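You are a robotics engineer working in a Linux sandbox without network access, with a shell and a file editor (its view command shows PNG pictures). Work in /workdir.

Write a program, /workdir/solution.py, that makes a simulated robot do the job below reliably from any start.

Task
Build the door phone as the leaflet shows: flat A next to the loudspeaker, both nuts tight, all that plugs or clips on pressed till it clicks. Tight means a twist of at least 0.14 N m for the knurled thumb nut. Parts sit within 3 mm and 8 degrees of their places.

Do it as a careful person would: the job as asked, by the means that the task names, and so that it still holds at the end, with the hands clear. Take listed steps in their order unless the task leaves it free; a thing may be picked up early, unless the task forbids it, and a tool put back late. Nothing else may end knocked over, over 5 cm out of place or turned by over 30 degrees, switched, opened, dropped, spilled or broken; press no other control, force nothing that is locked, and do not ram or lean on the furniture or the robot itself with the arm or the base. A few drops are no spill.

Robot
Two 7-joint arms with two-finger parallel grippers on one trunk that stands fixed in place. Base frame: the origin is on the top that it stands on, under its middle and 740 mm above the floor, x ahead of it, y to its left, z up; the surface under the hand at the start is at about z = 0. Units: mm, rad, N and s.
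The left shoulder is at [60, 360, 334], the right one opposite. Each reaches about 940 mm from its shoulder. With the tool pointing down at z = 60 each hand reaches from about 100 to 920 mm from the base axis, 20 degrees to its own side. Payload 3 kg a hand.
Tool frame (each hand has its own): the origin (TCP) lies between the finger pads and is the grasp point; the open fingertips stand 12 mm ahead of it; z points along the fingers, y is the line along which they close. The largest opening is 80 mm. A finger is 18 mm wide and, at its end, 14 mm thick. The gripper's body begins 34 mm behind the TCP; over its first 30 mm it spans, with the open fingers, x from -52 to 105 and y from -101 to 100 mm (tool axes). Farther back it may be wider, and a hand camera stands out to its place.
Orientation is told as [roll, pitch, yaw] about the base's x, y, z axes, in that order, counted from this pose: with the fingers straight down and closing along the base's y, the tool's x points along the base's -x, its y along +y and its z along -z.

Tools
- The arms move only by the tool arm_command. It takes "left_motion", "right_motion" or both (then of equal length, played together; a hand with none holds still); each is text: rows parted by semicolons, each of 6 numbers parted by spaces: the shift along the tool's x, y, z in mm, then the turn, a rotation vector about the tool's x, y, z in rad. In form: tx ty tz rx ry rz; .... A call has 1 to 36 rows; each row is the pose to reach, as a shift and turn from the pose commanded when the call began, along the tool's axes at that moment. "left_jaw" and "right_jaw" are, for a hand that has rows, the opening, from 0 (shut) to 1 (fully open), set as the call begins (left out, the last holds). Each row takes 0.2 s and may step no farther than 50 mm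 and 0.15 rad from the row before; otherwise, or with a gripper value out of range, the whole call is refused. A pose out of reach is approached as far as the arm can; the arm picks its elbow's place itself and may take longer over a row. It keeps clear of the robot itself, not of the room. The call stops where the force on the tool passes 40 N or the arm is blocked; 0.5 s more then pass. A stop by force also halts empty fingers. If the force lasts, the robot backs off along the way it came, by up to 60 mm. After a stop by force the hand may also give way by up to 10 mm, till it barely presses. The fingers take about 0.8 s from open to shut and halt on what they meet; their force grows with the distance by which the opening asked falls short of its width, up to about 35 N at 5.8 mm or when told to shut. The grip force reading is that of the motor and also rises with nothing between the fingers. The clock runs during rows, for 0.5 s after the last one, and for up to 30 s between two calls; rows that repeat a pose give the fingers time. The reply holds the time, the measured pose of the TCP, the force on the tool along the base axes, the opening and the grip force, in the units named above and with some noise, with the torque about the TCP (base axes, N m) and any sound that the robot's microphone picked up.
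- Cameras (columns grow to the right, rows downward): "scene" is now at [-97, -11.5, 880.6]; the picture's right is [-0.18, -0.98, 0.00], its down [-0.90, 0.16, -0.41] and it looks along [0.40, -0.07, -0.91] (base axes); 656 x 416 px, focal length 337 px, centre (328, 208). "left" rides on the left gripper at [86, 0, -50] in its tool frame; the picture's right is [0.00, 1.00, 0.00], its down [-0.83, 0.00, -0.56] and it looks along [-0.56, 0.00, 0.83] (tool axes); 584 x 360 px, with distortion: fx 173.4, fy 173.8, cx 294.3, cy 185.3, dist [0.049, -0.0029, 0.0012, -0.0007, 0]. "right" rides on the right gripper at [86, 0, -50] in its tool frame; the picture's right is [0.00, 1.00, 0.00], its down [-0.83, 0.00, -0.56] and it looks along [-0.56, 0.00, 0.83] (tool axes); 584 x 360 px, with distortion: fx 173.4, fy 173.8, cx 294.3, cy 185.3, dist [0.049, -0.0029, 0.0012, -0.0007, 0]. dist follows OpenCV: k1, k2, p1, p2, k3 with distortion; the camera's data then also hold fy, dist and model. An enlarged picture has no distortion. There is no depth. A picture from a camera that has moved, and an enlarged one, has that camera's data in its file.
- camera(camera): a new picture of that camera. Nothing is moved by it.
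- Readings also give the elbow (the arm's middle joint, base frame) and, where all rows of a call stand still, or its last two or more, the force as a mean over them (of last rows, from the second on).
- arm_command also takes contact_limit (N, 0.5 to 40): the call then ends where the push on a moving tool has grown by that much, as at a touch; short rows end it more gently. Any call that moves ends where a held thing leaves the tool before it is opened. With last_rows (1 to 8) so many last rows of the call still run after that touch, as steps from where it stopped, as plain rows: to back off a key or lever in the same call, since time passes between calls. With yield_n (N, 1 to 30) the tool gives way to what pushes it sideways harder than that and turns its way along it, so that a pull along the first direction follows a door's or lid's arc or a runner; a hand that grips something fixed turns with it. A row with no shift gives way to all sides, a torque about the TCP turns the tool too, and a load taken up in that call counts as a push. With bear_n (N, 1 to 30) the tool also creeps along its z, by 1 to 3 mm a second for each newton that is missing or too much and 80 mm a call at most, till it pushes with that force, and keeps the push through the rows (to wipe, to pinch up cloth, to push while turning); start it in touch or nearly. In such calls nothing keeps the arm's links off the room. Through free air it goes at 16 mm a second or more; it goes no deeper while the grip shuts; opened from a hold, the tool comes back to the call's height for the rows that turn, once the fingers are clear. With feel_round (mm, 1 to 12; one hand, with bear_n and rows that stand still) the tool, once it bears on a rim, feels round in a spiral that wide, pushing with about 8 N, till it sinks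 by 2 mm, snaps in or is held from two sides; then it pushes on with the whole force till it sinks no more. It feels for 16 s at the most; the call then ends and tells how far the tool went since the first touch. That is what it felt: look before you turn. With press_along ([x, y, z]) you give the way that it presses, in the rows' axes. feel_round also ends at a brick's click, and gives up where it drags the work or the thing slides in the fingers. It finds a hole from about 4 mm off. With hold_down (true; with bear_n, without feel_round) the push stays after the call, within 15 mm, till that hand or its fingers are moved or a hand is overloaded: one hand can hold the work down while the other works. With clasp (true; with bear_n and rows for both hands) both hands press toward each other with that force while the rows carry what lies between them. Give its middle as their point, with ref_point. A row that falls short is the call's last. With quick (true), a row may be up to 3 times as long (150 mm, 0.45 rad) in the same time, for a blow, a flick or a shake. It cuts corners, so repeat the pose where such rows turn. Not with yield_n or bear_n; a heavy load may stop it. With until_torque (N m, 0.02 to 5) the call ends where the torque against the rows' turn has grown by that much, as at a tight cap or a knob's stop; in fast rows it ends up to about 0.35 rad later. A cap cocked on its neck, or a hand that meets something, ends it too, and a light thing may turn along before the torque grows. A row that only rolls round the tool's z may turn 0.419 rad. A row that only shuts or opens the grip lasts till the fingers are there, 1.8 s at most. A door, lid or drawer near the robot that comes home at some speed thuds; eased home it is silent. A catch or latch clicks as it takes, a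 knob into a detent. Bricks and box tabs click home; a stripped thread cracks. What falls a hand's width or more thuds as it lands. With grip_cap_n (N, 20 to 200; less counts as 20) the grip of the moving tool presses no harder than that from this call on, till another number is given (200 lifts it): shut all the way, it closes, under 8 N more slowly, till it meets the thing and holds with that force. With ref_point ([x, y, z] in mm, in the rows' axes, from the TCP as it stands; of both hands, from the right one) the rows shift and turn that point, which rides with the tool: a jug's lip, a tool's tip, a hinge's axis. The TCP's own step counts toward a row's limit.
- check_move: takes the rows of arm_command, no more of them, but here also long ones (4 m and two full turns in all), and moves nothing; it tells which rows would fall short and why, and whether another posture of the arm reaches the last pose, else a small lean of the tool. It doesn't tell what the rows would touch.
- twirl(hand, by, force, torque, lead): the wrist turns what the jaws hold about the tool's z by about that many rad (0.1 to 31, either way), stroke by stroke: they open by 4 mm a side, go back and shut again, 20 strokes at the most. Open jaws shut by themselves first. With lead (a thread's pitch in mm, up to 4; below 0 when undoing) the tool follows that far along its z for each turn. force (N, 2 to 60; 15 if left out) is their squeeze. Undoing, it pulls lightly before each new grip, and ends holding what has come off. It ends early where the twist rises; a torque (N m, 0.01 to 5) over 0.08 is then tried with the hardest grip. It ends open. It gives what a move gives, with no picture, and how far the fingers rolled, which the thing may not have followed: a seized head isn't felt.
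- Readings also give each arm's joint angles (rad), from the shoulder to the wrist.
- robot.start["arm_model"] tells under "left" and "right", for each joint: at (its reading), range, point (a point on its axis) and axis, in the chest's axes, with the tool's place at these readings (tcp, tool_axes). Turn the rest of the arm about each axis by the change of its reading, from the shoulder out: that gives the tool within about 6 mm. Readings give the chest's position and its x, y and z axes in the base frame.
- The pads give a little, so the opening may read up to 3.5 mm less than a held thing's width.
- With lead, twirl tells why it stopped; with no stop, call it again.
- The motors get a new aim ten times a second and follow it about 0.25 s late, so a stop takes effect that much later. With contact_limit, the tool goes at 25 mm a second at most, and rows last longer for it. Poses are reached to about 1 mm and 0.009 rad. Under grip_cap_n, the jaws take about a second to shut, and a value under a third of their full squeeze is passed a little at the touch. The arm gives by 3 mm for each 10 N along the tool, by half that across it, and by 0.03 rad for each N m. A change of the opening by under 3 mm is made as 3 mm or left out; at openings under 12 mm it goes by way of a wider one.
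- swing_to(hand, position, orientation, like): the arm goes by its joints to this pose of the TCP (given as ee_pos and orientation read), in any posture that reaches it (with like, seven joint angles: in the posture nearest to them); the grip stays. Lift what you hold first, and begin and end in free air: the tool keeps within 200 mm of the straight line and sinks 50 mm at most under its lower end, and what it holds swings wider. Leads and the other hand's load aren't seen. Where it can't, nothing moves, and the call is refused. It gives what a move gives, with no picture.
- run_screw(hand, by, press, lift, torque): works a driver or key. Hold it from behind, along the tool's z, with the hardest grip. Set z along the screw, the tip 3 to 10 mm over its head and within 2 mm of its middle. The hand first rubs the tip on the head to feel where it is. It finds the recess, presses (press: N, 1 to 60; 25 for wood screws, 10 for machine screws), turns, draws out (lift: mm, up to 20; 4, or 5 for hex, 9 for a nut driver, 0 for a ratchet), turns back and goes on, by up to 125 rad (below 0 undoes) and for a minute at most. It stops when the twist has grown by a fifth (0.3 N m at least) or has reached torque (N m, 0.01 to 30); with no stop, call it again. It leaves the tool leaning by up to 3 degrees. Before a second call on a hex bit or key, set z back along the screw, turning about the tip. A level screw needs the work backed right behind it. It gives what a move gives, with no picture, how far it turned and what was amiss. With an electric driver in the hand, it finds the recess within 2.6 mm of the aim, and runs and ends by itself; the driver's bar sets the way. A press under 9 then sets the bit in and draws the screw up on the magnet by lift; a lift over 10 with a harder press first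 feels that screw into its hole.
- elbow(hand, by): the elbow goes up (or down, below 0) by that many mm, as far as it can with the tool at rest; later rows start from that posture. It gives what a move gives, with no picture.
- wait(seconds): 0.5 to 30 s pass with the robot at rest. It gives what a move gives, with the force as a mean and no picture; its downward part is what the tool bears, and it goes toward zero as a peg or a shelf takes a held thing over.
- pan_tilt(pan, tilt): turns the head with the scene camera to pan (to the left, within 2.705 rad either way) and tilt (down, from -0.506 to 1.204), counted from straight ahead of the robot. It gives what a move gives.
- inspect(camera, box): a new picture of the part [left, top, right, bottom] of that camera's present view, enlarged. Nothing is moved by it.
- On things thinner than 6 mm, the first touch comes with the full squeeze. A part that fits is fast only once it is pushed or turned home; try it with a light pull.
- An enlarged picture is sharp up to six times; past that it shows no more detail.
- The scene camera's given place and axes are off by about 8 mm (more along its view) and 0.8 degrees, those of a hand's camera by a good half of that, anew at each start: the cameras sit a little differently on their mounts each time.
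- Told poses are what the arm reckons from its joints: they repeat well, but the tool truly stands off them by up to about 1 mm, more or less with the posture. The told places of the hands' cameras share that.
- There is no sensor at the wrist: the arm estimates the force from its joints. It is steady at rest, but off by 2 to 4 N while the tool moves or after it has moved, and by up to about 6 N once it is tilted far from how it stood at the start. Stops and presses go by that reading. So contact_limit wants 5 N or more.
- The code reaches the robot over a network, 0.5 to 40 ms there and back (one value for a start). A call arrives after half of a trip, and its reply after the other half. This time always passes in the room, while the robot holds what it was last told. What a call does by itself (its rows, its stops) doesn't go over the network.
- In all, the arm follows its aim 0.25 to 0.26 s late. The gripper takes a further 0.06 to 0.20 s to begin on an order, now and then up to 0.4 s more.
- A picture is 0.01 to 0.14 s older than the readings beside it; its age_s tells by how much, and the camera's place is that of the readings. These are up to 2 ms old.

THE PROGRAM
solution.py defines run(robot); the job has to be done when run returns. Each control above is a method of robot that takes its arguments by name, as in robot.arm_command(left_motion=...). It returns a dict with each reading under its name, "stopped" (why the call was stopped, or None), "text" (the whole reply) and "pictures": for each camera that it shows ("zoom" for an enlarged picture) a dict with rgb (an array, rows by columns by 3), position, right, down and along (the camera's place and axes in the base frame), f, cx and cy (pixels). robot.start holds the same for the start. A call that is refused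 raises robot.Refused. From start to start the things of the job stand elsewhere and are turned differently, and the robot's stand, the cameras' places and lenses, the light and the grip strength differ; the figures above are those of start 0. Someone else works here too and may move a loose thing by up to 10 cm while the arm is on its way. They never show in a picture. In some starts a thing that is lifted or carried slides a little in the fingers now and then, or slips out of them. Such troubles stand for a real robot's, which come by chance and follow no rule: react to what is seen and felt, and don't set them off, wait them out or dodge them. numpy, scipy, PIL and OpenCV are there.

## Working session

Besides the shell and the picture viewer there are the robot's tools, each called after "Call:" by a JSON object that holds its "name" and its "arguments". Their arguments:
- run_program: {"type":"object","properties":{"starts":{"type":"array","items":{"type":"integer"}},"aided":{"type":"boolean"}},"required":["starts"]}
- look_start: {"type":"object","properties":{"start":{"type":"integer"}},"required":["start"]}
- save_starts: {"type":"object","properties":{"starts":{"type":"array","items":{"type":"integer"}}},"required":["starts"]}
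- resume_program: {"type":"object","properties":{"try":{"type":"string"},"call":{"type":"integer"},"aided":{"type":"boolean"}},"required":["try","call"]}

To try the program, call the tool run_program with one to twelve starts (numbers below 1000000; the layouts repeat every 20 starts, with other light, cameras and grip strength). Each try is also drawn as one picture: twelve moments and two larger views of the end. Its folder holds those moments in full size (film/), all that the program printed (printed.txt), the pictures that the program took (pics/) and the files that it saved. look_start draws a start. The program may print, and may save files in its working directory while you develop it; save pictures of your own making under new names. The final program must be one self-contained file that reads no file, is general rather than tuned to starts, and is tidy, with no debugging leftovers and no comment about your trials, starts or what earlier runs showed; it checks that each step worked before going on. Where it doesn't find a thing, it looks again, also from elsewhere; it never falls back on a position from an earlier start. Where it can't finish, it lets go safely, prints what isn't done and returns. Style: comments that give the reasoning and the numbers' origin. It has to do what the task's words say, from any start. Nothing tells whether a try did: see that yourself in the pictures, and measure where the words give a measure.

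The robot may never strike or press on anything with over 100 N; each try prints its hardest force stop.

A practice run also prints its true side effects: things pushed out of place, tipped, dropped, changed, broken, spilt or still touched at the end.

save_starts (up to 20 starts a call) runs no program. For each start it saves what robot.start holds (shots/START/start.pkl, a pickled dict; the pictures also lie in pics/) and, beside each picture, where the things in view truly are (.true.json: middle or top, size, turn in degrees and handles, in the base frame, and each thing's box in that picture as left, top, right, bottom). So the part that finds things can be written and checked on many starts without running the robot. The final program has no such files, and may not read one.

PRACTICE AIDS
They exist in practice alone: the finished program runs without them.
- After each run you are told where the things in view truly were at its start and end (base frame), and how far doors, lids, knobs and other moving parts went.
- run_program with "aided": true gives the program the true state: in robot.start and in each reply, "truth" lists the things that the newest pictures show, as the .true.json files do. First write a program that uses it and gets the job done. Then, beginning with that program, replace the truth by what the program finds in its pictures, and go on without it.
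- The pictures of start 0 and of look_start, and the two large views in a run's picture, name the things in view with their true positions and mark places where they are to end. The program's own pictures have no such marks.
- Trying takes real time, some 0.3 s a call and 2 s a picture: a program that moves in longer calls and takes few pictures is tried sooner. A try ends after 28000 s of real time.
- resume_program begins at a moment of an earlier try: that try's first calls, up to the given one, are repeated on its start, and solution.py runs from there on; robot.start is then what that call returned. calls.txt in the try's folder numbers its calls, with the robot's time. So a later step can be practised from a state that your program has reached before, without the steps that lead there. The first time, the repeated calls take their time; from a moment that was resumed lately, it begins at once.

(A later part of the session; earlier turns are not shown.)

Call:
{"name": "run_program", "arguments": {"starts": [0], "aided": true}}

```text
start 0: the program ran to its end; ended at 1 s after 6 calls; force stops 0; side effects: none; picture: runs/002_start0/film.png
truly, at the start (base frame, mm): round loudspeaker middle [256.0, 124.0, 17.0], turned 19.0 degrees; red name plate middle [303.0, -411.0, 22.0], turned -109.0 degrees; teal name plate middle [369.0, -93.0, 22.0], turned -175.0 degrees; door phone cover middle [425.0, -70.0, 24.0], turned -90.0 degrees; camera module middle [164.0, 95.0, 15.0], turned 136.0 degrees; fob reader middle [159.0, 175.0, 10.0], turned 102.0 degrees; steel bell push middle [352.0, -262.0, 16.0], turned 127.0 degrees; steel bell push middle [391.0, -353.0, 16.0], turned -91.0 degrees; knurled thumb nut middle [366.0, -192.0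, 17.0], turned 179.0 degrees; knurled thumb nut middle [380.0, -313.0, 17.0], turned -34.0 degrees; lens bezel middle [304.0, -495.0, 6.0], turned 120.0 degrees; rain hood middle [383.0, 243.0, 35.0], turned -55.0 degrees; door phone leaflet middle [583.0, -70.0, 133.0], turned -90.0 degrees; green job board middle [340.0, -70.0, 9.0], turned -90.0 degrees; door phone chassis middle [290.0, -70.0, 30.0], turned -90.0 degrees
truly, at the end (base frame, mm): round loudspeaker middle [256.0, 124.0, 17.0], turned 19.0 degrees; red name plate middle [303.0, -411.0, 22.0], turned -109.0 degrees; teal name plate middle [369.0, -93.0, 22.0], turned -175.0 degrees; door phone cover middle [425.0, -70.0, 24.0], turned -90.0 degrees; camera module middle [164.0, 95.0, 15.0], turned 136.0 degrees; fob reader middle [159.0, 175.0, 10.0], turned 102.0 degrees; steel bell push middle [352.0, -262.0, 16.0], turned 127.0 degrees; steel bell push middle [391.0, -353.0, 16.0], turned -91.0 degrees; knurled thumb nut middle [366.0, -192.0, 17.0], turned 179.0 degrees; knurled thumb nut middle [380.0, -313.0, 17.0], turned -34.0 degrees; lens bezel middle [304.0, -495.0, 6.0], turned 120.0 degrees; rain hood middle [383.0, 243.0, 35.0], turned -55.0 degrees; door phone leaflet middle [583.0, -70.0, 133.0], turned -90.0 degrees; green job board middle [340.0, -70.0, 9.0], turned -90.0 degrees; door phone chassis middle [290.0, -70.0, 30.0], turned -90.0 degrees
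'size': [26.0, 26.0, 12.0], 'yaw': 120.0, 'tilt': 0, 'foot_top_z': [0.0, 12.0]}, {'name': 'rain hood', 'centre': [383.0, 243.0, 35.0], 'size': [65.0, 65.0, 52.0], 'yaw': -55.0, 'tilt': 0, 'foot_top_z': [9.0, 61.0]}, {'name': 'door phone leaflet', 'centre': [583.0, -70.0, 133.0], 'size': [420.0, 193.0, 265.0], 'yaw': -90.0, 'tilt': 0, 'foot_top_z': [0.0, 265.0]}, {'name': 'green job board', 'centre': [340.0, -70.0, 9.0], 'size': [720.0, 270.0, 17.0], 'yaw': -90.0, 'tilt': 0, 'foot_top_z': [0.0, 17.0]}, {'name': 'door phone chassis', 'centre': [290.0, -70.0, 30.0], 'size': [284.0, 66.0, 42.0], 'yaw': -90.0, 'tilt': 0, 'foot_top_z': [9.0, 51.0]}]
{'position': array([-97. , -11.5, 880.6]), 'right': array([-0.1794, -0.9838,  0.    ]), 'down': array([-0.8971,  0.1636, -0.4104]), 'along': array([ 0.4037, -0.0736, -0.9119]), 'f': 1001.1, 'cx': 411.2, 'cy': 528.9, 'age_s': 0.092} (416, 656, 3)
2.97 times; it has an f, cx and cy of its own
{'position': array([500.4,  65.8, 355.2]), 'right': array([-3.e-04,  1.e+00, -6.e-04]), 'down': array([8.273e-01, 7.000e-04, 5.617e-01]), 'along': array([ 5.617e-01, -3.000e-04, -8.273e-01]), 'f': 269.2, 'cx': 433.1, 'cy': 231.1, 'age_s': 0.09} (359, 584, 3)
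time_s: 0.8
left_ee_pos: [586.2, 66.2, 309.7]
left_orientation: [0.0, 0.0, 0.0]
left_wrist_force: [0.4, 0.1, 0.6]
left_torque: [-0.04, 0.1, -0.2]
left_gripper_width: 80.1
left_gripper_force: 0.1
left_joint angles: [0.447, 0.183, 0.066, 1.892, -0.014, 1.066, 0.518]
left_elbow: [182.0, 295.0, 630.1]
right_ee_pos: [491.0, -454.6, 355.6]
right_orientation: [-0.002, 0.0, 0.002]
right_wrist_force: [0.1, 0.0, 0.0]
right_torque: [-0.01, -0.01, 0.0]
right_gripper_width: 80.1
right_gripper_force: 0.0
right_joint angles: [-0.204, -0.339, -0.01, 2.372, -0.005, 1.11, -0.213]
right_elbow: [33.1, -355.0, 658.9]
left joints allow a turn about the tool's z of: [4.189, -1.571]
chest position: [-0.0, 0.2, 334.0]
chest axes: [[1.0, 0.0, 0.0], [0.0, 1.0, 0.0], [0.0, 0.0, 1.0]]
head pan, tilt: [-0.18, 1.148] dict_keys([])
['Refused', '__class__', '__copy__', '__deepcopy__', '__delattr__', '__dict__', '__dir__', '__doc__', '__eq__', '__firstlineno__', '__format__', '__ge__', '__getattr__', '__getattribute__', '__getstate__', '__gt__', '__hash__', '__init__', '__init_subclass__', '__le__', '__lt__', '__module__', '__ne__', '__new__', '__reduce__', '__reduce_ex__', '__repr__', '__setattr__', '__sizeof__', '__static_attributes__', '__str__', '__subclasshook__', '__weakref__', '_answer', '_n', 'start']
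```

```bash
cd /workdir; ls -R runs | head -50; cat runs/002_start0/calls.txt; head -c 1500 runs/002_start0/printed.txt
```

```text
runs:
002_start0

runs/002_start0:
calls.txt
film
film.png
pics
printed.txt
solution.py

runs/002_start0/film:
00_0s.png
01_0s.png
02_0s.png
03_0s.png
04_0s.png
05_0s.png
06_1s.png
07_1s.png
08_1s.png
09_1s.png
10_1s.png
11_1s.png

runs/002_start0/pics:
000_left.json
000_left.png
000_right.json
000_right.png
000_scene.json
000_scene.png
001_zoom.json
001_zoom.png
002_zoom.json
002_zoom.png
003_zoom.json
003_zoom.png
004_zoom.json
004_zoom.png
005_zoom.json
005_zoom.png
1 0.0 s inspect
2 0.1 s inspect
3 0.1 s inspect
4 0.1 s inspect
5 0.1 s inspect
6 0.8 s arm_command
[{'name': 'round loudspeaker', 'centre': [256.0, 124.0, 17.0], 'size': [36.0, 36.0, 16.0], 'yaw': 19.0, 'tilt': 0, 'foot_top_z': [9.0, 25.0]}, {'name': 'red name plate', 'centre': [303.0, -411.0, 22.0], 'size': [14.0, 26.0, 25.0], 'yaw': -109.0, 'tilt': 0, 'foot_top_z': [9.0, 34.0]}, {'name': 'teal name plate', 'centre': [369.0, -93.0, 22.0], 'size': [14.0, 26.0, 25.0], 'yaw': -175.0, 'tilt': 0, 'foot_top_z': [9.0, 34.0]}, {'name': 'door phone cover', 'centre': [425.0, -70.0, 24.0], 'size': [276.0, 58.0, 30.0], 'yaw': -90.0, 'tilt': 0, 'foot_top_z': [9.0, 39.0]}, {'name': 'camera module', 'centre': [164.0, 95.0, 15.0], 'size': [30.0, 30.0, 29.0], 'yaw': 136.0, 'tilt': 0, 'foot_top_z': [0.0, 29.0]}, {'name': 'fob reader', 'centre': [159.0, 175.0, 10.0], 'size': [28.0, 40.0, 19.0], 'yaw': 102.0, 'tilt': 0, 'foot_top_z': [0.0, 19.0]}, {'name': 'steel bell push', 'centre': [352.0, -262.0, 16.0], 'size': [13.0, 13.0, 26.0], 'yaw': 127.0, 'tilt': 90, 'foot_top_z': [9.0, 22.0]}, {'name': 'steel bell push', 'centre': [391.0, -353.0, 16.0], 'size': [13.0, 13.0, 26.0], 'yaw': -91.0, 'tilt':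 90, 'foot_top_z': [9.0, 22.0]}, {'name': 'knurled thumb nut', 'centre': [366.0, -192.0, 17.0], 'size': [20.0, 20.0, 15.0], 'yaw': 179.0, 'tilt': 0, 'foot_top_z': [9.0, 24.0]}, {'name': 'knurled thumb nut', 'centre': [380.0, -313.0, 17.0], 'size': [20.0, 20.0, 15.0], 'yaw': -34.0, 'tilt': 0, 'foot_top_z': [9.0, 24.0]}, {'name': 'lens bezel', 'centre': [304.0, -495.0, 6.0], 'size': [26.0, 26.0, 12.0],
```

View /workdir/runs/002_start0/film.png

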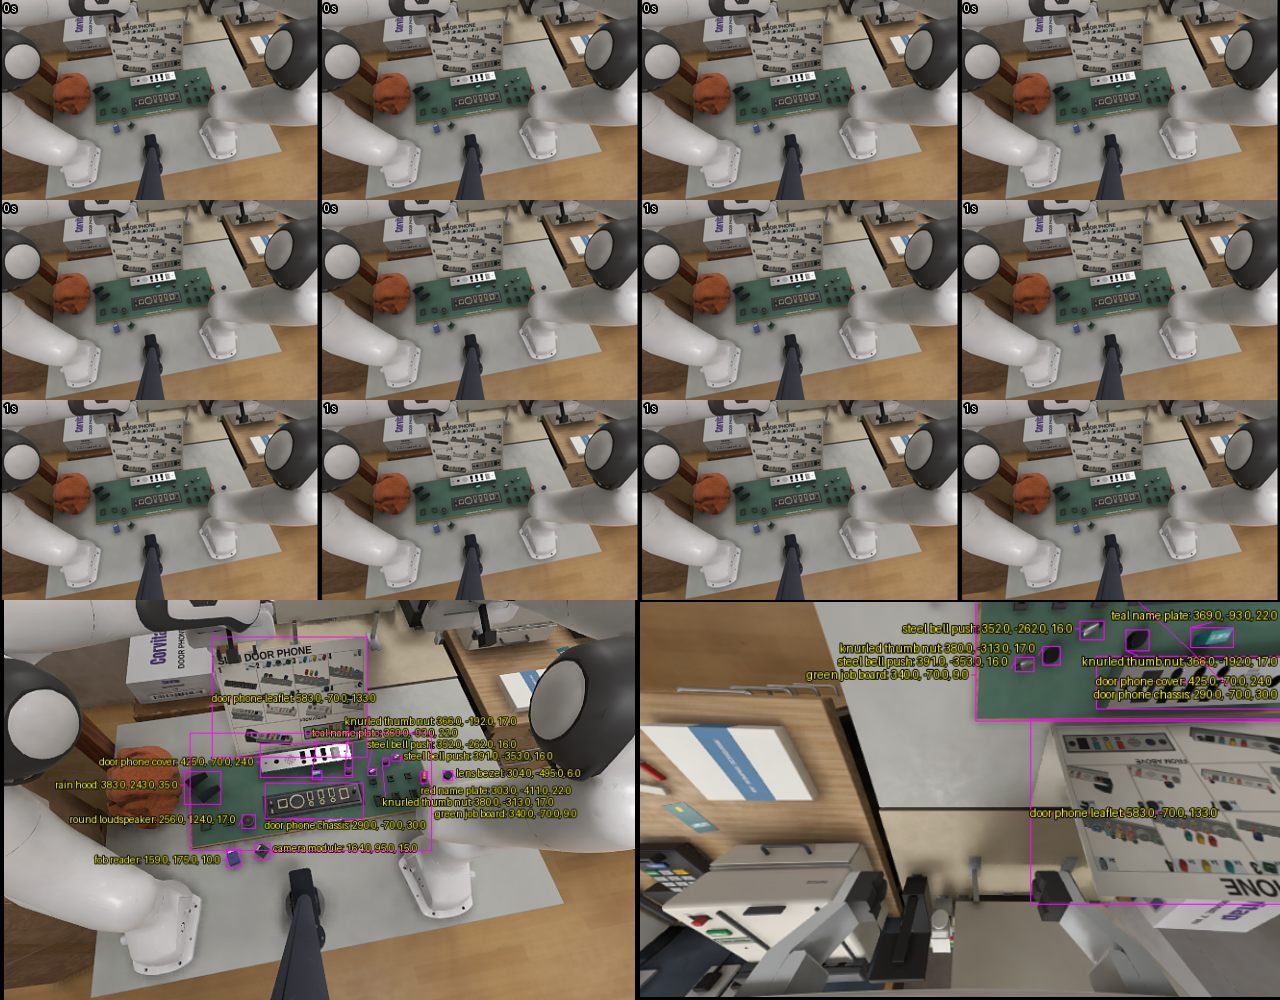

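```bash
cd /workdir; python3 -c "
import cv2,numpy as np
p='runs/002_start0/pics/'
a=cv2.imread(p+'001_zoom.png');b=cv2.imread(p+'002_zoom.png')
c=cv2.imread(p+'004_zoom.png')[::-1,::-1];d=cv2.imread(p+'005_zoom.png')[::-1,::-1]
c=cv2.resize(c,(656,416));d=cv2.resize(d,(656,416))
cv2.imwrite('v/a.png',np.vstack([np.hstack([a,b]),np.hstack([c,d])]))
"
```

```text
(no output)
```

View /workdir/v/a.png

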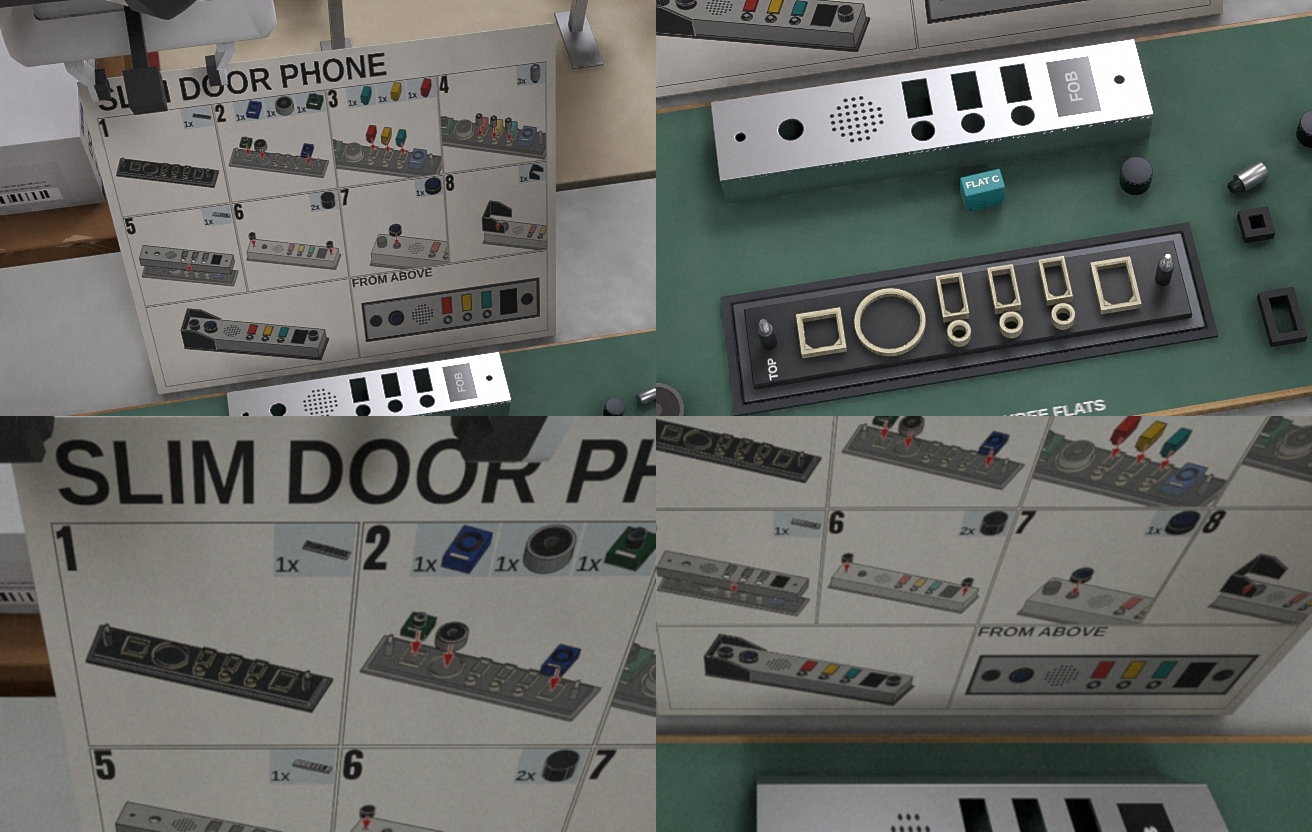

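```bash
cd /workdir; mkdir -p dev; cat > dev/base0.py <<'EOF'
import numpy as np, pickle, time
from scipy.spatial.transform import Rotation as Rot
R0=np.diag([-1.,1,-1])
def rmat(rpy): return Rot.from_euler('xyz',rpy).as_matrix()@R0
def rpy(R): return Rot.from_matrix(R@R0).as_euler('xyz')
CAMP=np.array([86.,0,-50]); 
CAMR=np.array([[0,1,0],[-0.8271,0,-0.562],[-0.562,0,0.8271]]).T  # columns right, down, along in tool
class B:
    def __init__(s,robot):
        s.r=robot; s.last=robot.start; s.log=[]
        s.truth=robot.start.get('truth')
    def call(s,name,**k):
        r=getattr(s.r,name)(**k)
        if 'left_ee_pos' in r: s.last=r
        if r.get('truth'): s.truth=r['truth']
        return r
    def pose(s,h): return np.array(s.last[h+'_ee_pos'],float), rmat(s.last[h+'_orientation'])
    def rows(s,h,way,step=40,turn=0.13):
        p0,Ra=s.pose(h); p,R=p0,Ra; out=[]
        for q,Q in way:
            q=np.array(q,float); Q=R if Q is None else Q
            rv=Rot.from_matrix(R.T@Q).as_rotvec()
            n=int(max(1,np.ceil(np.linalg.norm(q-p)/step),np.ceil(np.linalg.norm(rv)/turn)))
            for i in range(1,n+1):
                pi=p+(q-p)*i/n; Ri=R@Rot.from_rotvec(rv*i/n).as_matrix()
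                out.append(np.r_[Ra.T@(pi-p0),Rot.from_matrix(Ra.T@Ri).as_rotvec()])
            p,R=q,Q
        return out
    def go(s,h,*way,jaw=None,step=40,**k):
        rows=s.rows(h,way,step)
        while len(rows)>36:
            s.call('arm_command',**{h+'_motion':';'.join(' '.join('%.4f'%x for x in r) for r in rows[:30])})
            rows=s.rows(h,way[-1:],step)
        a={h+'_motion':';'.join(' '.join('%.4f'%x for x in r) for r in rows)}
        if jaw is not None: a[h+'_jaw']=jaw
        r=s.call('arm_command',**a,**k)
        q,Q=way[-1]; p,R=s.pose(h)
        print('go',h,np.round(q,1),'err',np.round(p-q,1),np.round(Rot.from_matrix(R@Q.T).as_rotvec(),3) if Q is not None else '',r['stopped'],'F',r[h+'_wrist_force'],'w',r[h+'_gripper_width'],'t',r['time_s'])
        return r
    def zoom(s,cam,X,half,ref):
        """ref: a picture giving the camera's present place"""
        d=np.array(X,float)-ref['position']; x=d@ref['right']/(d@ref['along']); y=d@ref['down']/(d@ref['along'])
        if 'dist' in ref:
            k1,k2=ref['dist'][:2]; r2=x*x+y*y; g=1+k1*r2+k2*r2*r2; x*=g;y*=g
        u=ref['cx']+ref['f']*x; v=ref['cy']+ref['f']*y; hh=half*ref['f']/(d@ref['along'])
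        H,W=ref['rgb'].shape[:2]
        box=[max(0,u-hh*W/H),max(0,v-hh),min(W,u+hh*W/H),min(H,v+hh)]
        r=s.call('inspect',camera=cam,box=[int(round(b)) for b in box])
        return r['pictures']['zoom']
    def cam(s,h):
        p,R=s.pose(h); C=R@CAMR; ref=dict(s.r.start['pictures'][h])
        ref.update(position=p+R@CAMP,right=C[:,0],down=C[:,1],along=C[:,2]); return ref
    def look(s,h,X,dist,R):
        p=np.array(X,float)-R@CAMR[:,2]*dist-R@CAMP
        return p,R
    def T(s,name,i=0): return [t for t in s.truth if name in t['name']][i]
EOF
cat > solution.py <<'EOF'
import sys; sys.path.insert(0,'/workdir/dev')
from base0 import *
def run(robot):
    b=B(robot); T0=b.truth
    g=lambda n,i=0: np.array([t for t in T0 if n in t['name']][i]['centre'])
    sc=robot.start['pictures']['scene']
    # leaflet
    b.go('left',([470,-70,330],rmat([0,0,0])))
    b.go('left',([480,-70,260],rmat([0,-0.35,0])))
    r=b.call('camera',camera='left'); ref=r['pictures']['left']; print(r['text'])
    for z,x in ((185,620),(110,565),(40,515)):
        for y in (85,-18,-122,-225):
            b.zoom('left',[x,y,z],42,ref)
    b.go('left',([400,100,330],rmat([0,0,0])))
EOF
```

```text
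(no output)
```

Call:
{"name": "run_program", "arguments": {"starts": [0], "aided": true}}

```text
start 0: the program ran to its end; ended at 5 s after 16 calls; force stops 0; side effects: none; picture: runs/003_start0/film.png
truly, at the start (base frame, mm): round loudspeaker middle [256.0, 124.0, 17.0], turned 19.0 degrees; red name plate middle [303.0, -411.0, 22.0], turned -109.0 degrees; teal name plate middle [369.0, -93.0, 22.0], turned -175.0 degrees; door phone cover middle [425.0, -70.0, 24.0], turned -90.0 degrees; camera module middle [164.0, 95.0, 15.0], turned 136.0 degrees; fob reader middle [159.0, 175.0, 10.0], turned 102.0 degrees; steel bell push middle [352.0, -262.0, 16.0], turned 127.0 degrees; steel bell push middle [391.0, -353.0, 16.0], turned -91.0 degrees; knurled thumb nut middle [366.0, -192.0, 17.0], turned 179.0 degrees; knurled thumb nut middle [380.0, -313.0, 17.0], turned -34.0 degrees; lens bezel middle [304.0, -495.0, 6.0], turned 120.0 degrees; rain hood middle [383.0, 243.0, 35.0], turned -55.0 degrees; door phone leaflet middle [583.0, -70.0, 133.0], turned -90.0 degrees; green job board middle [340.0, -70.0, 9.0], turned -90.0 degrees; door phone chassis middle [290.0, -70.0, 30.0], turned -90.0 degrees
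truly, at the end (base frame, mm): round loudspeaker middle [256.0, 124.0, 17.0], turned 19.0 degrees; red name plate middle [303.0, -411.0, 22.0], turned -109.0 degrees; teal name plate middle [369.0, -93.0, 22.0], turned -175.0 degrees; door phone cover middle [425.0, -70.0, 24.0], turned -90.0 degrees; camera module middle [164.0, 95.0, 15.0], turned 136.0 degrees; fob reader middle [159.0, 175.0, 10.0], turned 102.0 degrees; steel bell push middle [352.0, -262.0, 16.0], turned 127.0 degrees; steel bell push middle [391.0, -353.0, 16.0], turned -91.0 degrees; knurled thumb nut middle [366.0, -192.0, 17.0], turned 179.0 degrees; knurled thumb nut middle [380.0, -313.0, 17.0], turned -34.0 degrees; lens bezel middle [304.0, -495.0, 6.0], turned 120.0 degrees; rain hood middle [383.0, 243.0, 35.0], turned -55.0 degrees; door phone leaflet middle [583.0, -70.0, 133.0], turned -90.0 degrees; green job board middle [340.0, -70.0, 9.0], turned -90.0 degrees; door phone chassis middle [290.0, -70.0, 30.0], turned -90.0 degrees; orange t-shirt middle [411.0, 419.0, 46.0], its own corners (two of the hem, then the upper outer ends) [[455.0, 518.0, 2.0], [435.0, 485.0, 1.0], [371.0, 515.0, 30.0], [386.0, 516.0, 4.0]], the middle of its top edge [389.0, 360.0, 78.0], 12% lying open
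go left [470 -70 330] err [-0.5  0.8  0. ] [ 0.002 -0.002  0.002] None F [0.4, 0.2, 0.0] w 80.1 t 1.5
go left [480 -70 260] err [ 0.  -1.3 -0.2] [-0.005 -0.001 -0.004] None F [-0.6, 1.2, 1.6] w 80.1 t 2.8
taken
go left [400 100 330] err [-0.4  0.2  1.2] [ 0.002 -0.002  0.   ] None F [2.1, -0.5, 0.1] w 80.1 t 4.8
```

```bash
cd /workdir; cat > dev/mont.py <<'EOF'
import sys,glob,cv2,numpy as np
def mont(files,cols,out,rot=False,w=584,gain=1.0,label=True):
    ims=[]
    for f in files:
        im=cv2.imread(f) if isinstance(f,str) else f
        if rot: im=im[::-1,::-1].copy()
        im=cv2.resize(im,(w,int(w*360/584)),interpolation=cv2.INTER_AREA if w<im.shape[1] else cv2.INTER_CUBIC)
        if gain!=1: im=(255*(im/255.)**(1/gain)).astype(np.uint8)
        if isinstance(f,str) and label: cv2.putText(im,f.split('/')[-1][:-4],(3,12),0,0.45,(0,255,255),1)
        ims.append(im)
    while len(ims)%cols: ims.append(np.zeros_like(ims[0]))
    cv2.imwrite(out,np.vstack([np.hstack(ims[i:i+cols]) for i in range(0,len(ims),cols)]))
if __name__=='__main__':
    import argparse
    p=argparse.ArgumentParser(); p.add_argument('run'); p.add_argument('ids'); p.add_argument('-c',type=int,default=3); p.add_argument('-r',action='store_true'); p.add_argument('-w',type=int,default=584); p.add_argument('-g',type=float,default=1); p.add_argument('-o',default='v/a.png')
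    a=p.parse_args(); d=glob.glob(f'runs/{int(a.run):03d}_*')[0]; ids=[]
    for t in a.ids.split(','):
        ids+=list(range(int(t.split('-')[0]),int(t.split('-')[-1])+1))
    fs=[f for i in ids for f in sorted(glob.glob(f'{d}/pics/{i:03d}_*.png'))]
    mont(fs,a.c,a.o,a.r,a.w,a.g)
EOF
ls runs/003_start0/pics | grep png | tr '\n' ' '; python3 dev/mont.py 3 2-13 -c 4 -r -w 500 -g 1.4
```

```text
000_left.png 000_right.png 000_scene.png 003_left.png 004_zoom.png 005_zoom.png 006_zoom.png 007_zoom.png 008_zoom.png 009_zoom.png 010_zoom.png 011_zoom.png 012_zoom.png 013_zoom.png 014_zoom.png 015_zoom.png 
```

View /workdir/v/a.png

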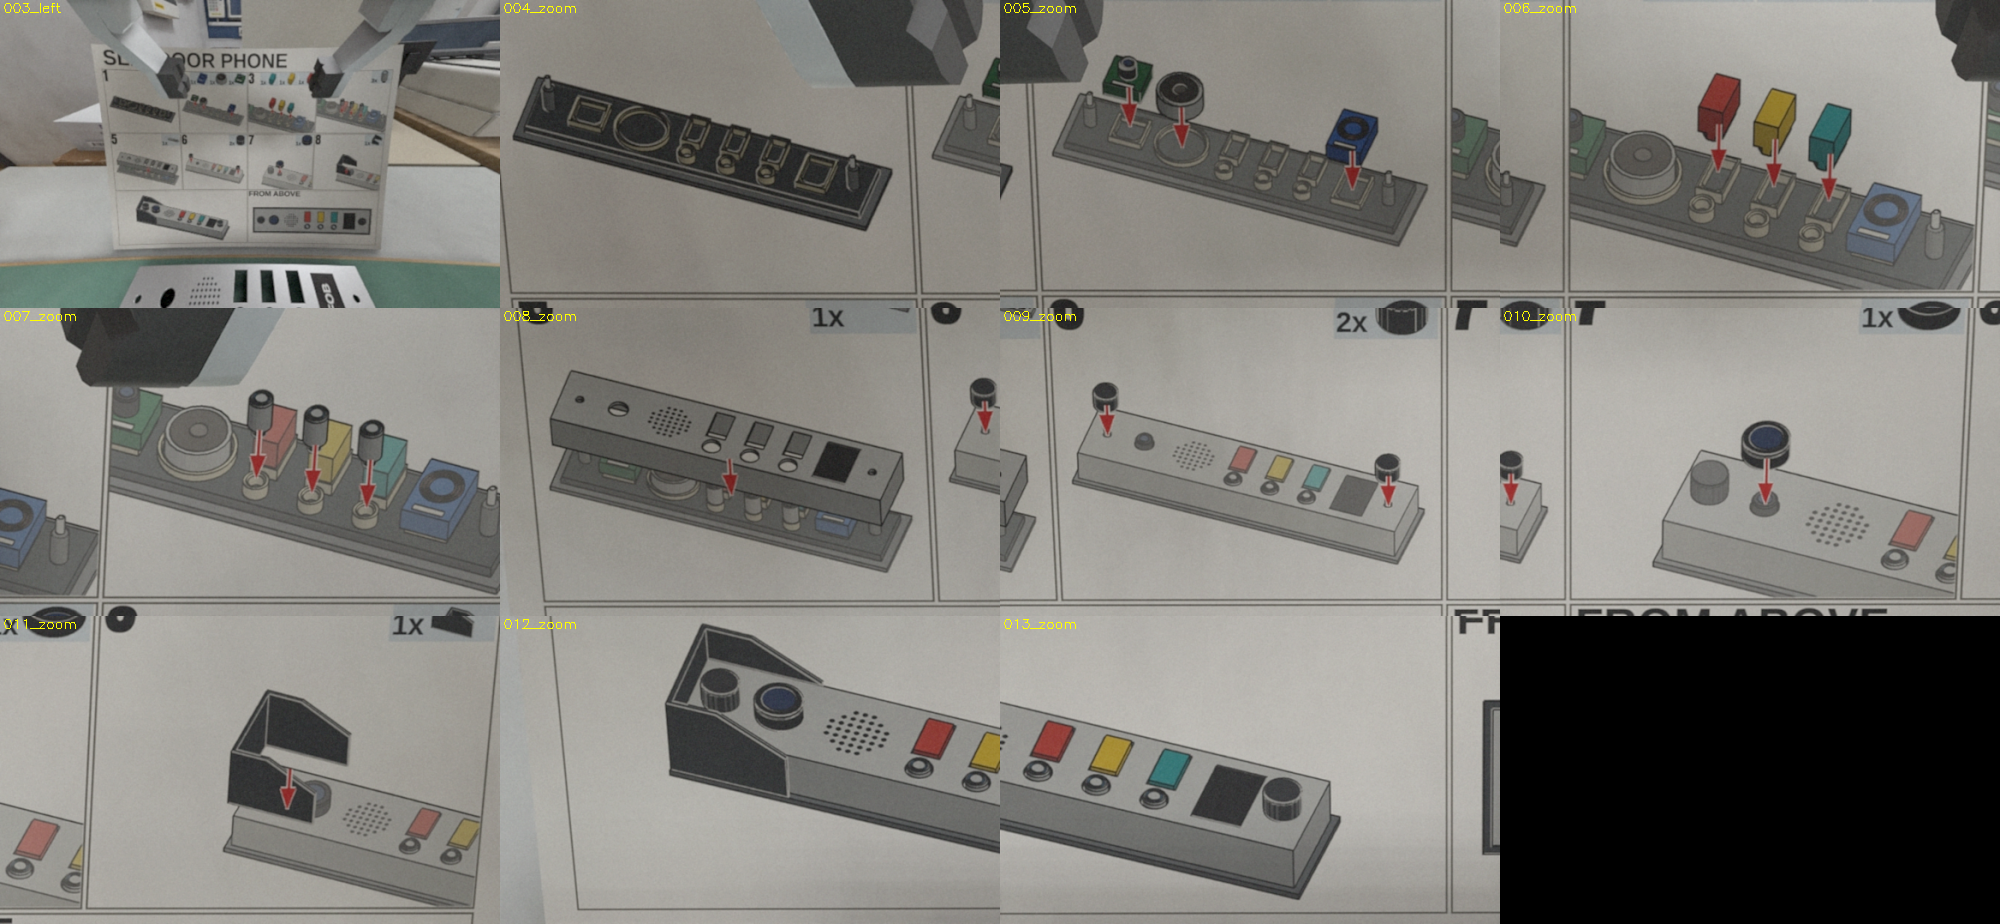

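```bash
cd /workdir; cat > solution.py <<'EOF'
import sys; sys.path.insert(0,'/workdir/dev')
from base0 import *
def run(robot):
    b=B(robot); T0=b.truth
    g=lambda n,i=0: np.array([t for t in T0 if n in t['name']][i]['centre'])
    shots=[]
    def shot(h,X,half,R,dist=190):
        p,R=b.look(h,X,dist,R)
        b.go(h,(p,R)); z=b.zoom(h,X,half,b.cam(h)); shots.append((np.array(X),z)); 
    down=rmat([0,0.5,0])
    b.go('left',([400,66,300],rmat([0,0,0])))
    for n,half in (('speaker',30),('camera',30),('fob',30),('hood',55)):
        shot('left',g(n),half,down,220)
        shot('left',g(n),half,rmat([0,-0.3,0]),220)
        shot('left',g(n),half,rmat([0,-0.3,-1.2]),220)
    for y in (25,-40,-100,-165):
        shot('left',[290,y,25],35,down,220)
    for y in (25,-70,-165):
        shot('left',[290,y,25],35,rmat([0,-0.2,0]),220)
    b.go('left',([350,300,300],rmat([0,0,0])))
    b.go('right',([400,-350,300],rmat([0,0,0])))
    for n,half in (('red',22),('teal',22),('push',22),('nut',22),('bezel',22)):
        shot('right',g(n),half,down,200)
        shot('right',g(n),half,rmat([0,-0.3,0]),200)
        shot('right',g(n),half,rmat([0,-0.3,1.2]),200)
    for y in (20,-70,-160):
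        shot('right',[425,y,39],40,down,220)
    pickle.dump(shots,open('shots_a.pkl','wb'))
EOF
```

```text
(no output)
```

Call:
{"name": "run_program", "arguments": {"starts": [0], "aided": true}}

```text
start 0: the program ran to its end; ended at 60 s after 77 calls; force stops 0; side effects: none; picture: runs/004_start0/film.png
truly, at the start (base frame, mm): round loudspeaker middle [256.0, 124.0, 17.0], turned 19.0 degrees; red name plate middle [303.0, -411.0, 22.0], turned -109.0 degrees; teal name plate middle [369.0, -93.0, 22.0], turned -175.0 degrees; door phone cover middle [425.0, -70.0, 24.0], turned -90.0 degrees; camera module middle [164.0, 95.0, 15.0], turned 136.0 degrees; fob reader middle [159.0, 175.0, 10.0], turned 102.0 degrees; steel bell push middle [352.0, -262.0, 16.0], turned 127.0 degrees; steel bell push middle [391.0, -353.0, 16.0], turned -91.0 degrees; knurled thumb nut middle [366.0, -192.0, 17.0], turned 179.0 degrees; knurled thumb nut middle [380.0, -313.0, 17.0], turned -34.0 degrees; lens bezel middle [304.0, -495.0, 6.0], turned 120.0 degrees; rain hood middle [383.0, 243.0, 35.0], turned -55.0 degrees; door phone leaflet middle [583.0, -70.0, 133.0], turned -90.0 degrees; green job board middle [340.0, -70.0, 9.0], turned -90.0 degrees; door phone chassis middle [290.0, -70.0, 30.0], turned -90.0 degrees
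truly, at the end (base frame, mm): round loudspeaker middle [256.0, 124.0, 17.0], turned 19.0 degrees; red name plate middle [303.0, -411.0, 22.0], turned -109.0 degrees; yellow name plate middle [243.0, -424.0, 22.0], turned -115.0 degrees; teal name plate middle [369.0, -93.0, 22.0], turned -175.0 degrees; door phone cover middle [425.0, -70.0, 24.0], turned -90.0 degrees; camera module middle [164.0, 95.0, 15.0], turned 136.0 degrees; fob reader middle [159.0, 175.0, 10.0], turned 102.0 degrees; steel bell push middle [352.0, -262.0, 16.0], turned 127.0 degrees; steel bell push middle [391.0, -353.0, 16.0], turned -91.0 degrees; knurled thumb nut middle [366.0, -192.0, 17.0], turned 179.0 degrees; knurled thumb nut middle [380.0, -313.0, 17.0], turned -34.0 degrees; lens bezel middle [304.0, -495.0, 6.0], turned 120.0 degrees; rain hood middle [383.0, 243.0, 35.0], turned -55.0 degrees; door phone leaflet middle [583.0, -70.0, 133.0], turned -90.0 degrees; green job board middle [340.0, -70.0, 9.0], turned -90.0 degrees; door phone chassis middle [290.0, -70.0, 30.0], turned -90.0 degrees
1.5] w 80.1 t 23.1
go left [226.9 -70.  146.9] err [ 0.3 -0.5 -0.4] [ 0.005 -0.002  0.001] None F [-1.9, 2.3, 1.6] w 80.1 t 24.3
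go left [ 226.9 -165.   146.9] err [-0.6  0.7 -0.6] [ 0.007 -0.003 -0.001] None F [-0.4, 0.8, 0.5] w 80.1 t 25.4
go left [350 300 300] err [ 1.3  0.9 -4.4] [-0.01   0.002 -0.005] None F [-0.1, -1.9, 0.4] w 80.1 t 28.7
go right [ 400 -350  300] err [-0.3 -0.6 -0.4] [-0.002 -0.002  0.002] None F [0.0, -0.8, -0.4] w 80.1 t 30.2
go right [ 335.2 -411.   135.9] err [-0.5  0.8  0.7] [0.008 0.003 0.002] None F [0.6, 0.7, 2.1] w 80.1 t 31.7
go right [ 243.7 -411.   124.5] err [49.7  0.6  6.4] [-0.006  0.429 -0.004] None F [0.4, 0.6, 1.0] w 80.1 t 34.5
go right [ 281.5 -466.3  124.5] err [11.  55.4  6.2] [-0.258  0.375 -1.176] None F [0.3, 0.1, -0.1] w 80.1 t 35.2
go right [401.2 -93.  135.9] err [-108.4 -315.7   -5.4] [ 0.001 -0.371  0.005] None F [0.2, -0.6, 0.1] w 80.1 t 36.0
go right [309.7 -93.  124.5] err [ -16.9 -315.7    6. ] [-0.001  0.429  0.005] None F [0.5, -0.6, -0.1] w 80.1 t 36.7
go right [ 347.5 -148.3  124.5] err [ -54.7 -260.4    6. ] [-0.258  0.375 -1.176] None F [0.3, -0.7, -0.1] w 80.1 t 37.4
go right [ 384.2 -262.   129.9] err [ 1.  -0.4  0.3] [-0.004  0.001  0.002] None F [-1.0, 0.3, 1.3] w 80.1 t 38.9
go right [ 292.7 -262.   118.5] err [24.5  0.5  3.3] [ 0.     0.206 -0.003] None F [-0.2, 1.5, 0.2] w 80.1 t 41.2
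go right [ 330.5 -317.3  118.5] err [-10.2  52.4   1.7] [-0.117  0.173 -1.138] None F [-1.7, 1.5, -0.9] w 80.1 t 41.9
go right [ 398.2 -192.   130.9] err [-0.1  0.9  0.2] [-0.003  0.003  0.005] None F [-0.4, 0.4, 0.7] w 80.1 t 43.4
go right [ 306.7 -192.   119.5] err [0.  0.6 0. ] [-0.    -0.005 -0.005] None F [1.4, 0.0, -0.1] w 80.1 t 45.4
go right [ 344.5 -247.3  119.5] err [-0.5 -0.8 -0.7] [0.003 0.003 0.003] None F [-0.6, 0.2, -0.3] w 80.1 t 47.9
go right [ 336.2 -495.   119.9] err [-0.7 -0.3  0.2] [-0.003  0.008 -0.005] None F [0.6, 0.9, 1.2] w 80.1 t 50.6
go right [ 244.7 -495.   108.5] err [35.8  0.   4.5] [-0.004  0.308 -0.003] None F [0.5, 0.4, 0.4] w 80.1 t 52.1
go right [ 282.5 -550.3  108.5] err [ 1.2  0.2 -0.2] [0.007 0.001 0.004] None F [0.2, 1.1, 0.0] w 80.1 t 54.7
go right [455.2  20.  172.9] err [ 0.1  0.2 -1.8] [-0.008  0.004 -0.003] None F [0.3, -0.1, 0.6] w 80.1 t 58.2
go right [455.2 -70.  172.9] err [-0.  -0.7 -0.6] [ 0.008  0.003 -0.004] None F [-0.3, 0.9, 1.9] w 80.1 t 59.3
go right [ 455.2 -160.   172.9] err [0.8 0.  0.7] [ 0.    -0.001  0.007] None F [0.2, 0.8, 0.2] w 80.1 t 60.5
```

```bash
cd /workdir; ls runs/004_start0; head -22 runs/004_start0/printed.txt; ls runs/004_start0/pics | grep png | tr '\n' ' '; python3 dev/mont.py 4 1-25 -c 3 -r -w 584 -g 1.5
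```

```text
calls.txt
film
film.png
pics
printed.txt
shots_a.pkl
solution.py
go left [400  66 300] err [ 0.2  0.7 -0.2] [ 0.    -0.002  0.   ] None F [-0.1, 0.5, 0.3] w 80.1 t 1.7
go left [286.2 124.  150.9] err [-0.8 -0.9  0. ] [-0.006  0.001 -0.002] None F [0.5, 0.3, -0.5] w 80.1 t 3.2
go left [181.  124.  131.9] err [19.2  0.2  3.4] [0.002 0.14  0.002] None F [-1.2, 0.6, 1.9] w 80.1 t 5.5
go left [228.8 193.9 131.9] err [-27.7 -69.1   3.5] [0.089 0.123 1.172] None F [-0.4, 0.3, 1.2] w 80.1 t 6.4
go left [194.2  95.  148.9] err [ 0.1 -0.1  0.2] [ 0.003 -0.003  0.001] None F [1.4, 1.1, -1.8] w 80.1 t 8.1
go left [ 89.   95.  129.9] err [-0.3  0.4  0.4] [-0.002  0.002 -0.006] None F [-0.9, 2.0, 1.0] w 80.1 t 10.1
go left [136.8 164.9 129.9] err [-45.4 -66.4   0.4] [2.000e-03 1.000e-03 1.132e+00] None F [-0.9, 1.6, 0.5] w 80.1 t 10.9
go left [189.2 175.  143.9] err [-96.3 -76.7 -13. ] [-0.023 -0.782 -0.065] None F [-1.6, 0.5, 1.1] w 80.1 t 11.6
go left [ 84.  175.  124.9] err [  8.6 -76.1   6.8] [ 0.011  0.015 -0.067] None F [-1.4, -1.5, 2.5] w 80.1 t 12.3
go left [131.8 244.9 124.9] err [ -39.2 -145.9    6.8] [0.02  0.006 1.123] None F [-0.9, -1.0, 1.8] w 80.1 t 13.1
go left [413.2 243.  168.9] err [-319.5 -143.2  -36.3] [-0.019 -0.783 -0.076] None F [-1.1, -0.2, 1.4] w 80.1 t 13.8
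go left [308.  243.  149.9] err [-213.2 -143.4  -16.4] [ 0.012  0.015 -0.076] None F [-1.0, -0.8, 1.0] w 80.1 t 14.5
go left [355.8 312.9 149.9] err [-260.1 -212.5  -16.5] [2.700e-02 1.000e-03 1.124e+00] None F [-0.1, 0.4, 1.9] w 80.1 t 15.3
go left [320.2  25.  158.9] err [-72.6  24.6  -8.5] [-0.006 -0.252 -0.027] None F [0.3, 0.3, 0.3] w 80.1 t 16.8
go left [320.2 -40.  158.9] err [-0.5 -0.8 -0.3] [ 0.004  0.001 -0.002] None F [-0.7, 0.1, -0.5] w 80.1 t 19.3
go left [ 320.2 -100.   158.9] err [-0.   0.9  0.2] [ 0.002 -0.001 -0.001] None F [0.5, 1.2, -0.8] w 80.1 t 20.2
go left [ 320.2 -165.   158.9] err [ 0.5 -0.1  0. ] [ 0.004 -0.001 -0.002] None F [0.8, 0.3, -1.6] w 80.1 t 21.1
go left [226.9  25.  146.9] err [-1.  -0.5 -0.6] [-0.011 -0.001  0.007] None F [0.0, 0.6, 1.5] w 80.1 t 23.1
go left [226.9 -70.  146.9] err [ 0.3 -0.5 -0.4] [ 0.005 -0.002  0.001] None F [-1.9, 2.3, 1.6] w 80.1 t 24.3
go left [ 226.9 -165.   146.9] err [-0.6  0.7 -0.6] [ 0.007 -0.003 -0.001] None F [-0.4, 0.8, 0.5] w 80.1 t 25.4
go left [350 300 300] err [ 1.3  0.9 -4.4] [-0.01   0.002 -0.005] None F [-0.1, -1.9, 0.4] w 80.1 t 28.7
go right [ 400 -350  300] err [-0.3 -0.6 -0.4] [-0.002 -0.002  0.002] None F [0.0, -0.8, -0.4] w 80.1 t 30.2
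000_left.png 000_right.png 000_scene.png 003_zoom.png 006_zoom.png 008_zoom.png 010_zoom.png 012_zoom.png 015_zoom.png 017_zoom.png 019_zoom.png 021_zoom.png 023_zoom.png 025_zoom.png 027_zoom.png 030_zoom.png 032_zoom.png 034_zoom.png 036_zoom.png 039_zoom.png 041_zoom.png 043_zoom.png 048_zoom.png 051_zoom.png 053_zoom.png 055_zoom.png 057_zoom.png 059_zoom.png 061_zoom.png 064_zoom.png 066_zoom.png 068_zoom.png 070_zoom.png 073_zoom.png 075_zoom.png 077_zoom.png 080_zoom.png 082_zoom.png 084_zoom.png 087_zoom.png 
```

View /workdir/v/a.png

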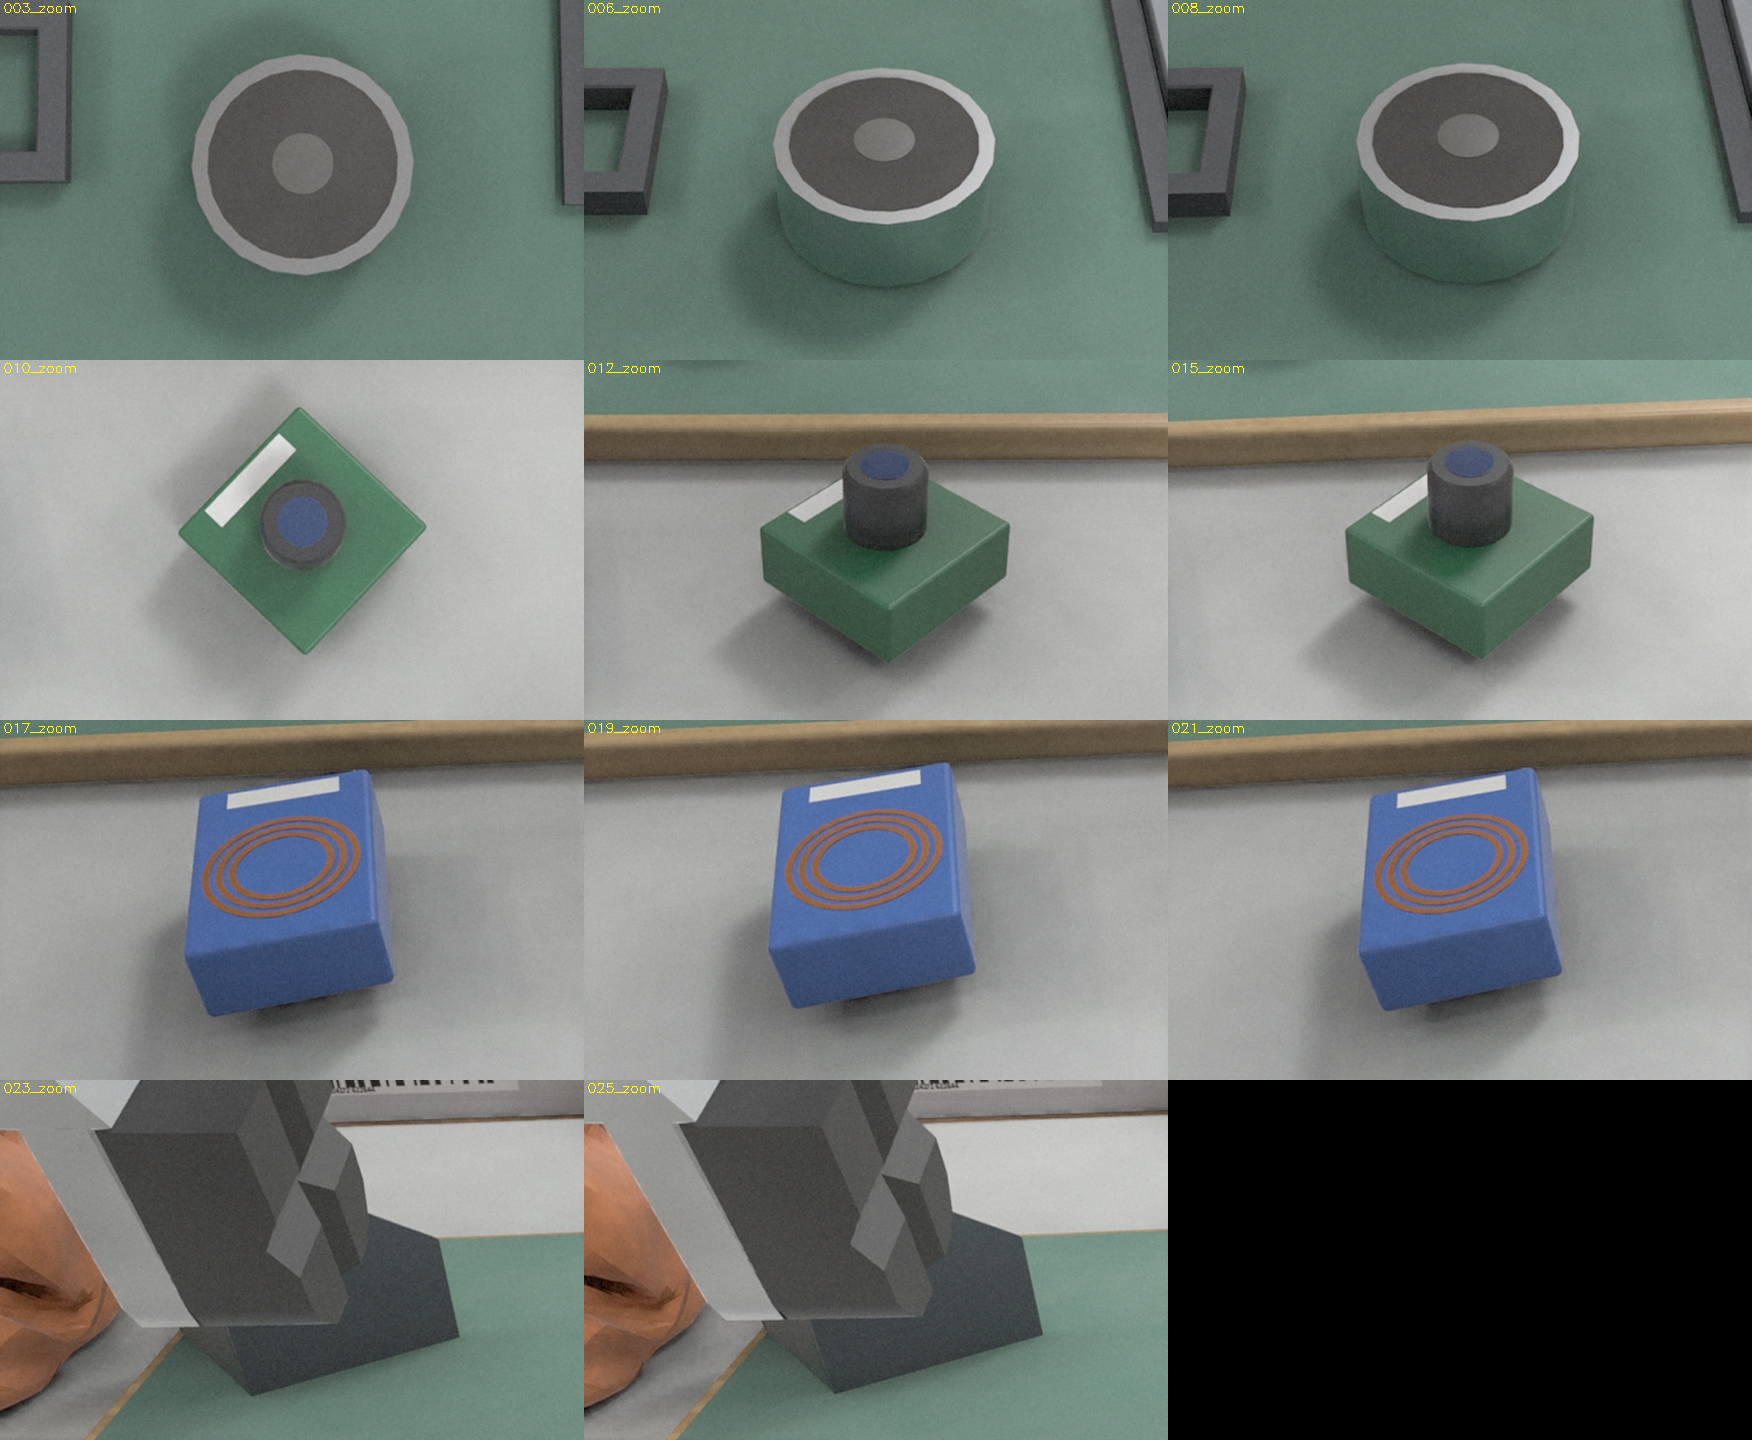

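```bash
cd /workdir; python3 dev/mont.py 4 30-43,48,53,55,64-87 -c 4 -r -w 500 -g 1.5
```

```text
(no output)
```

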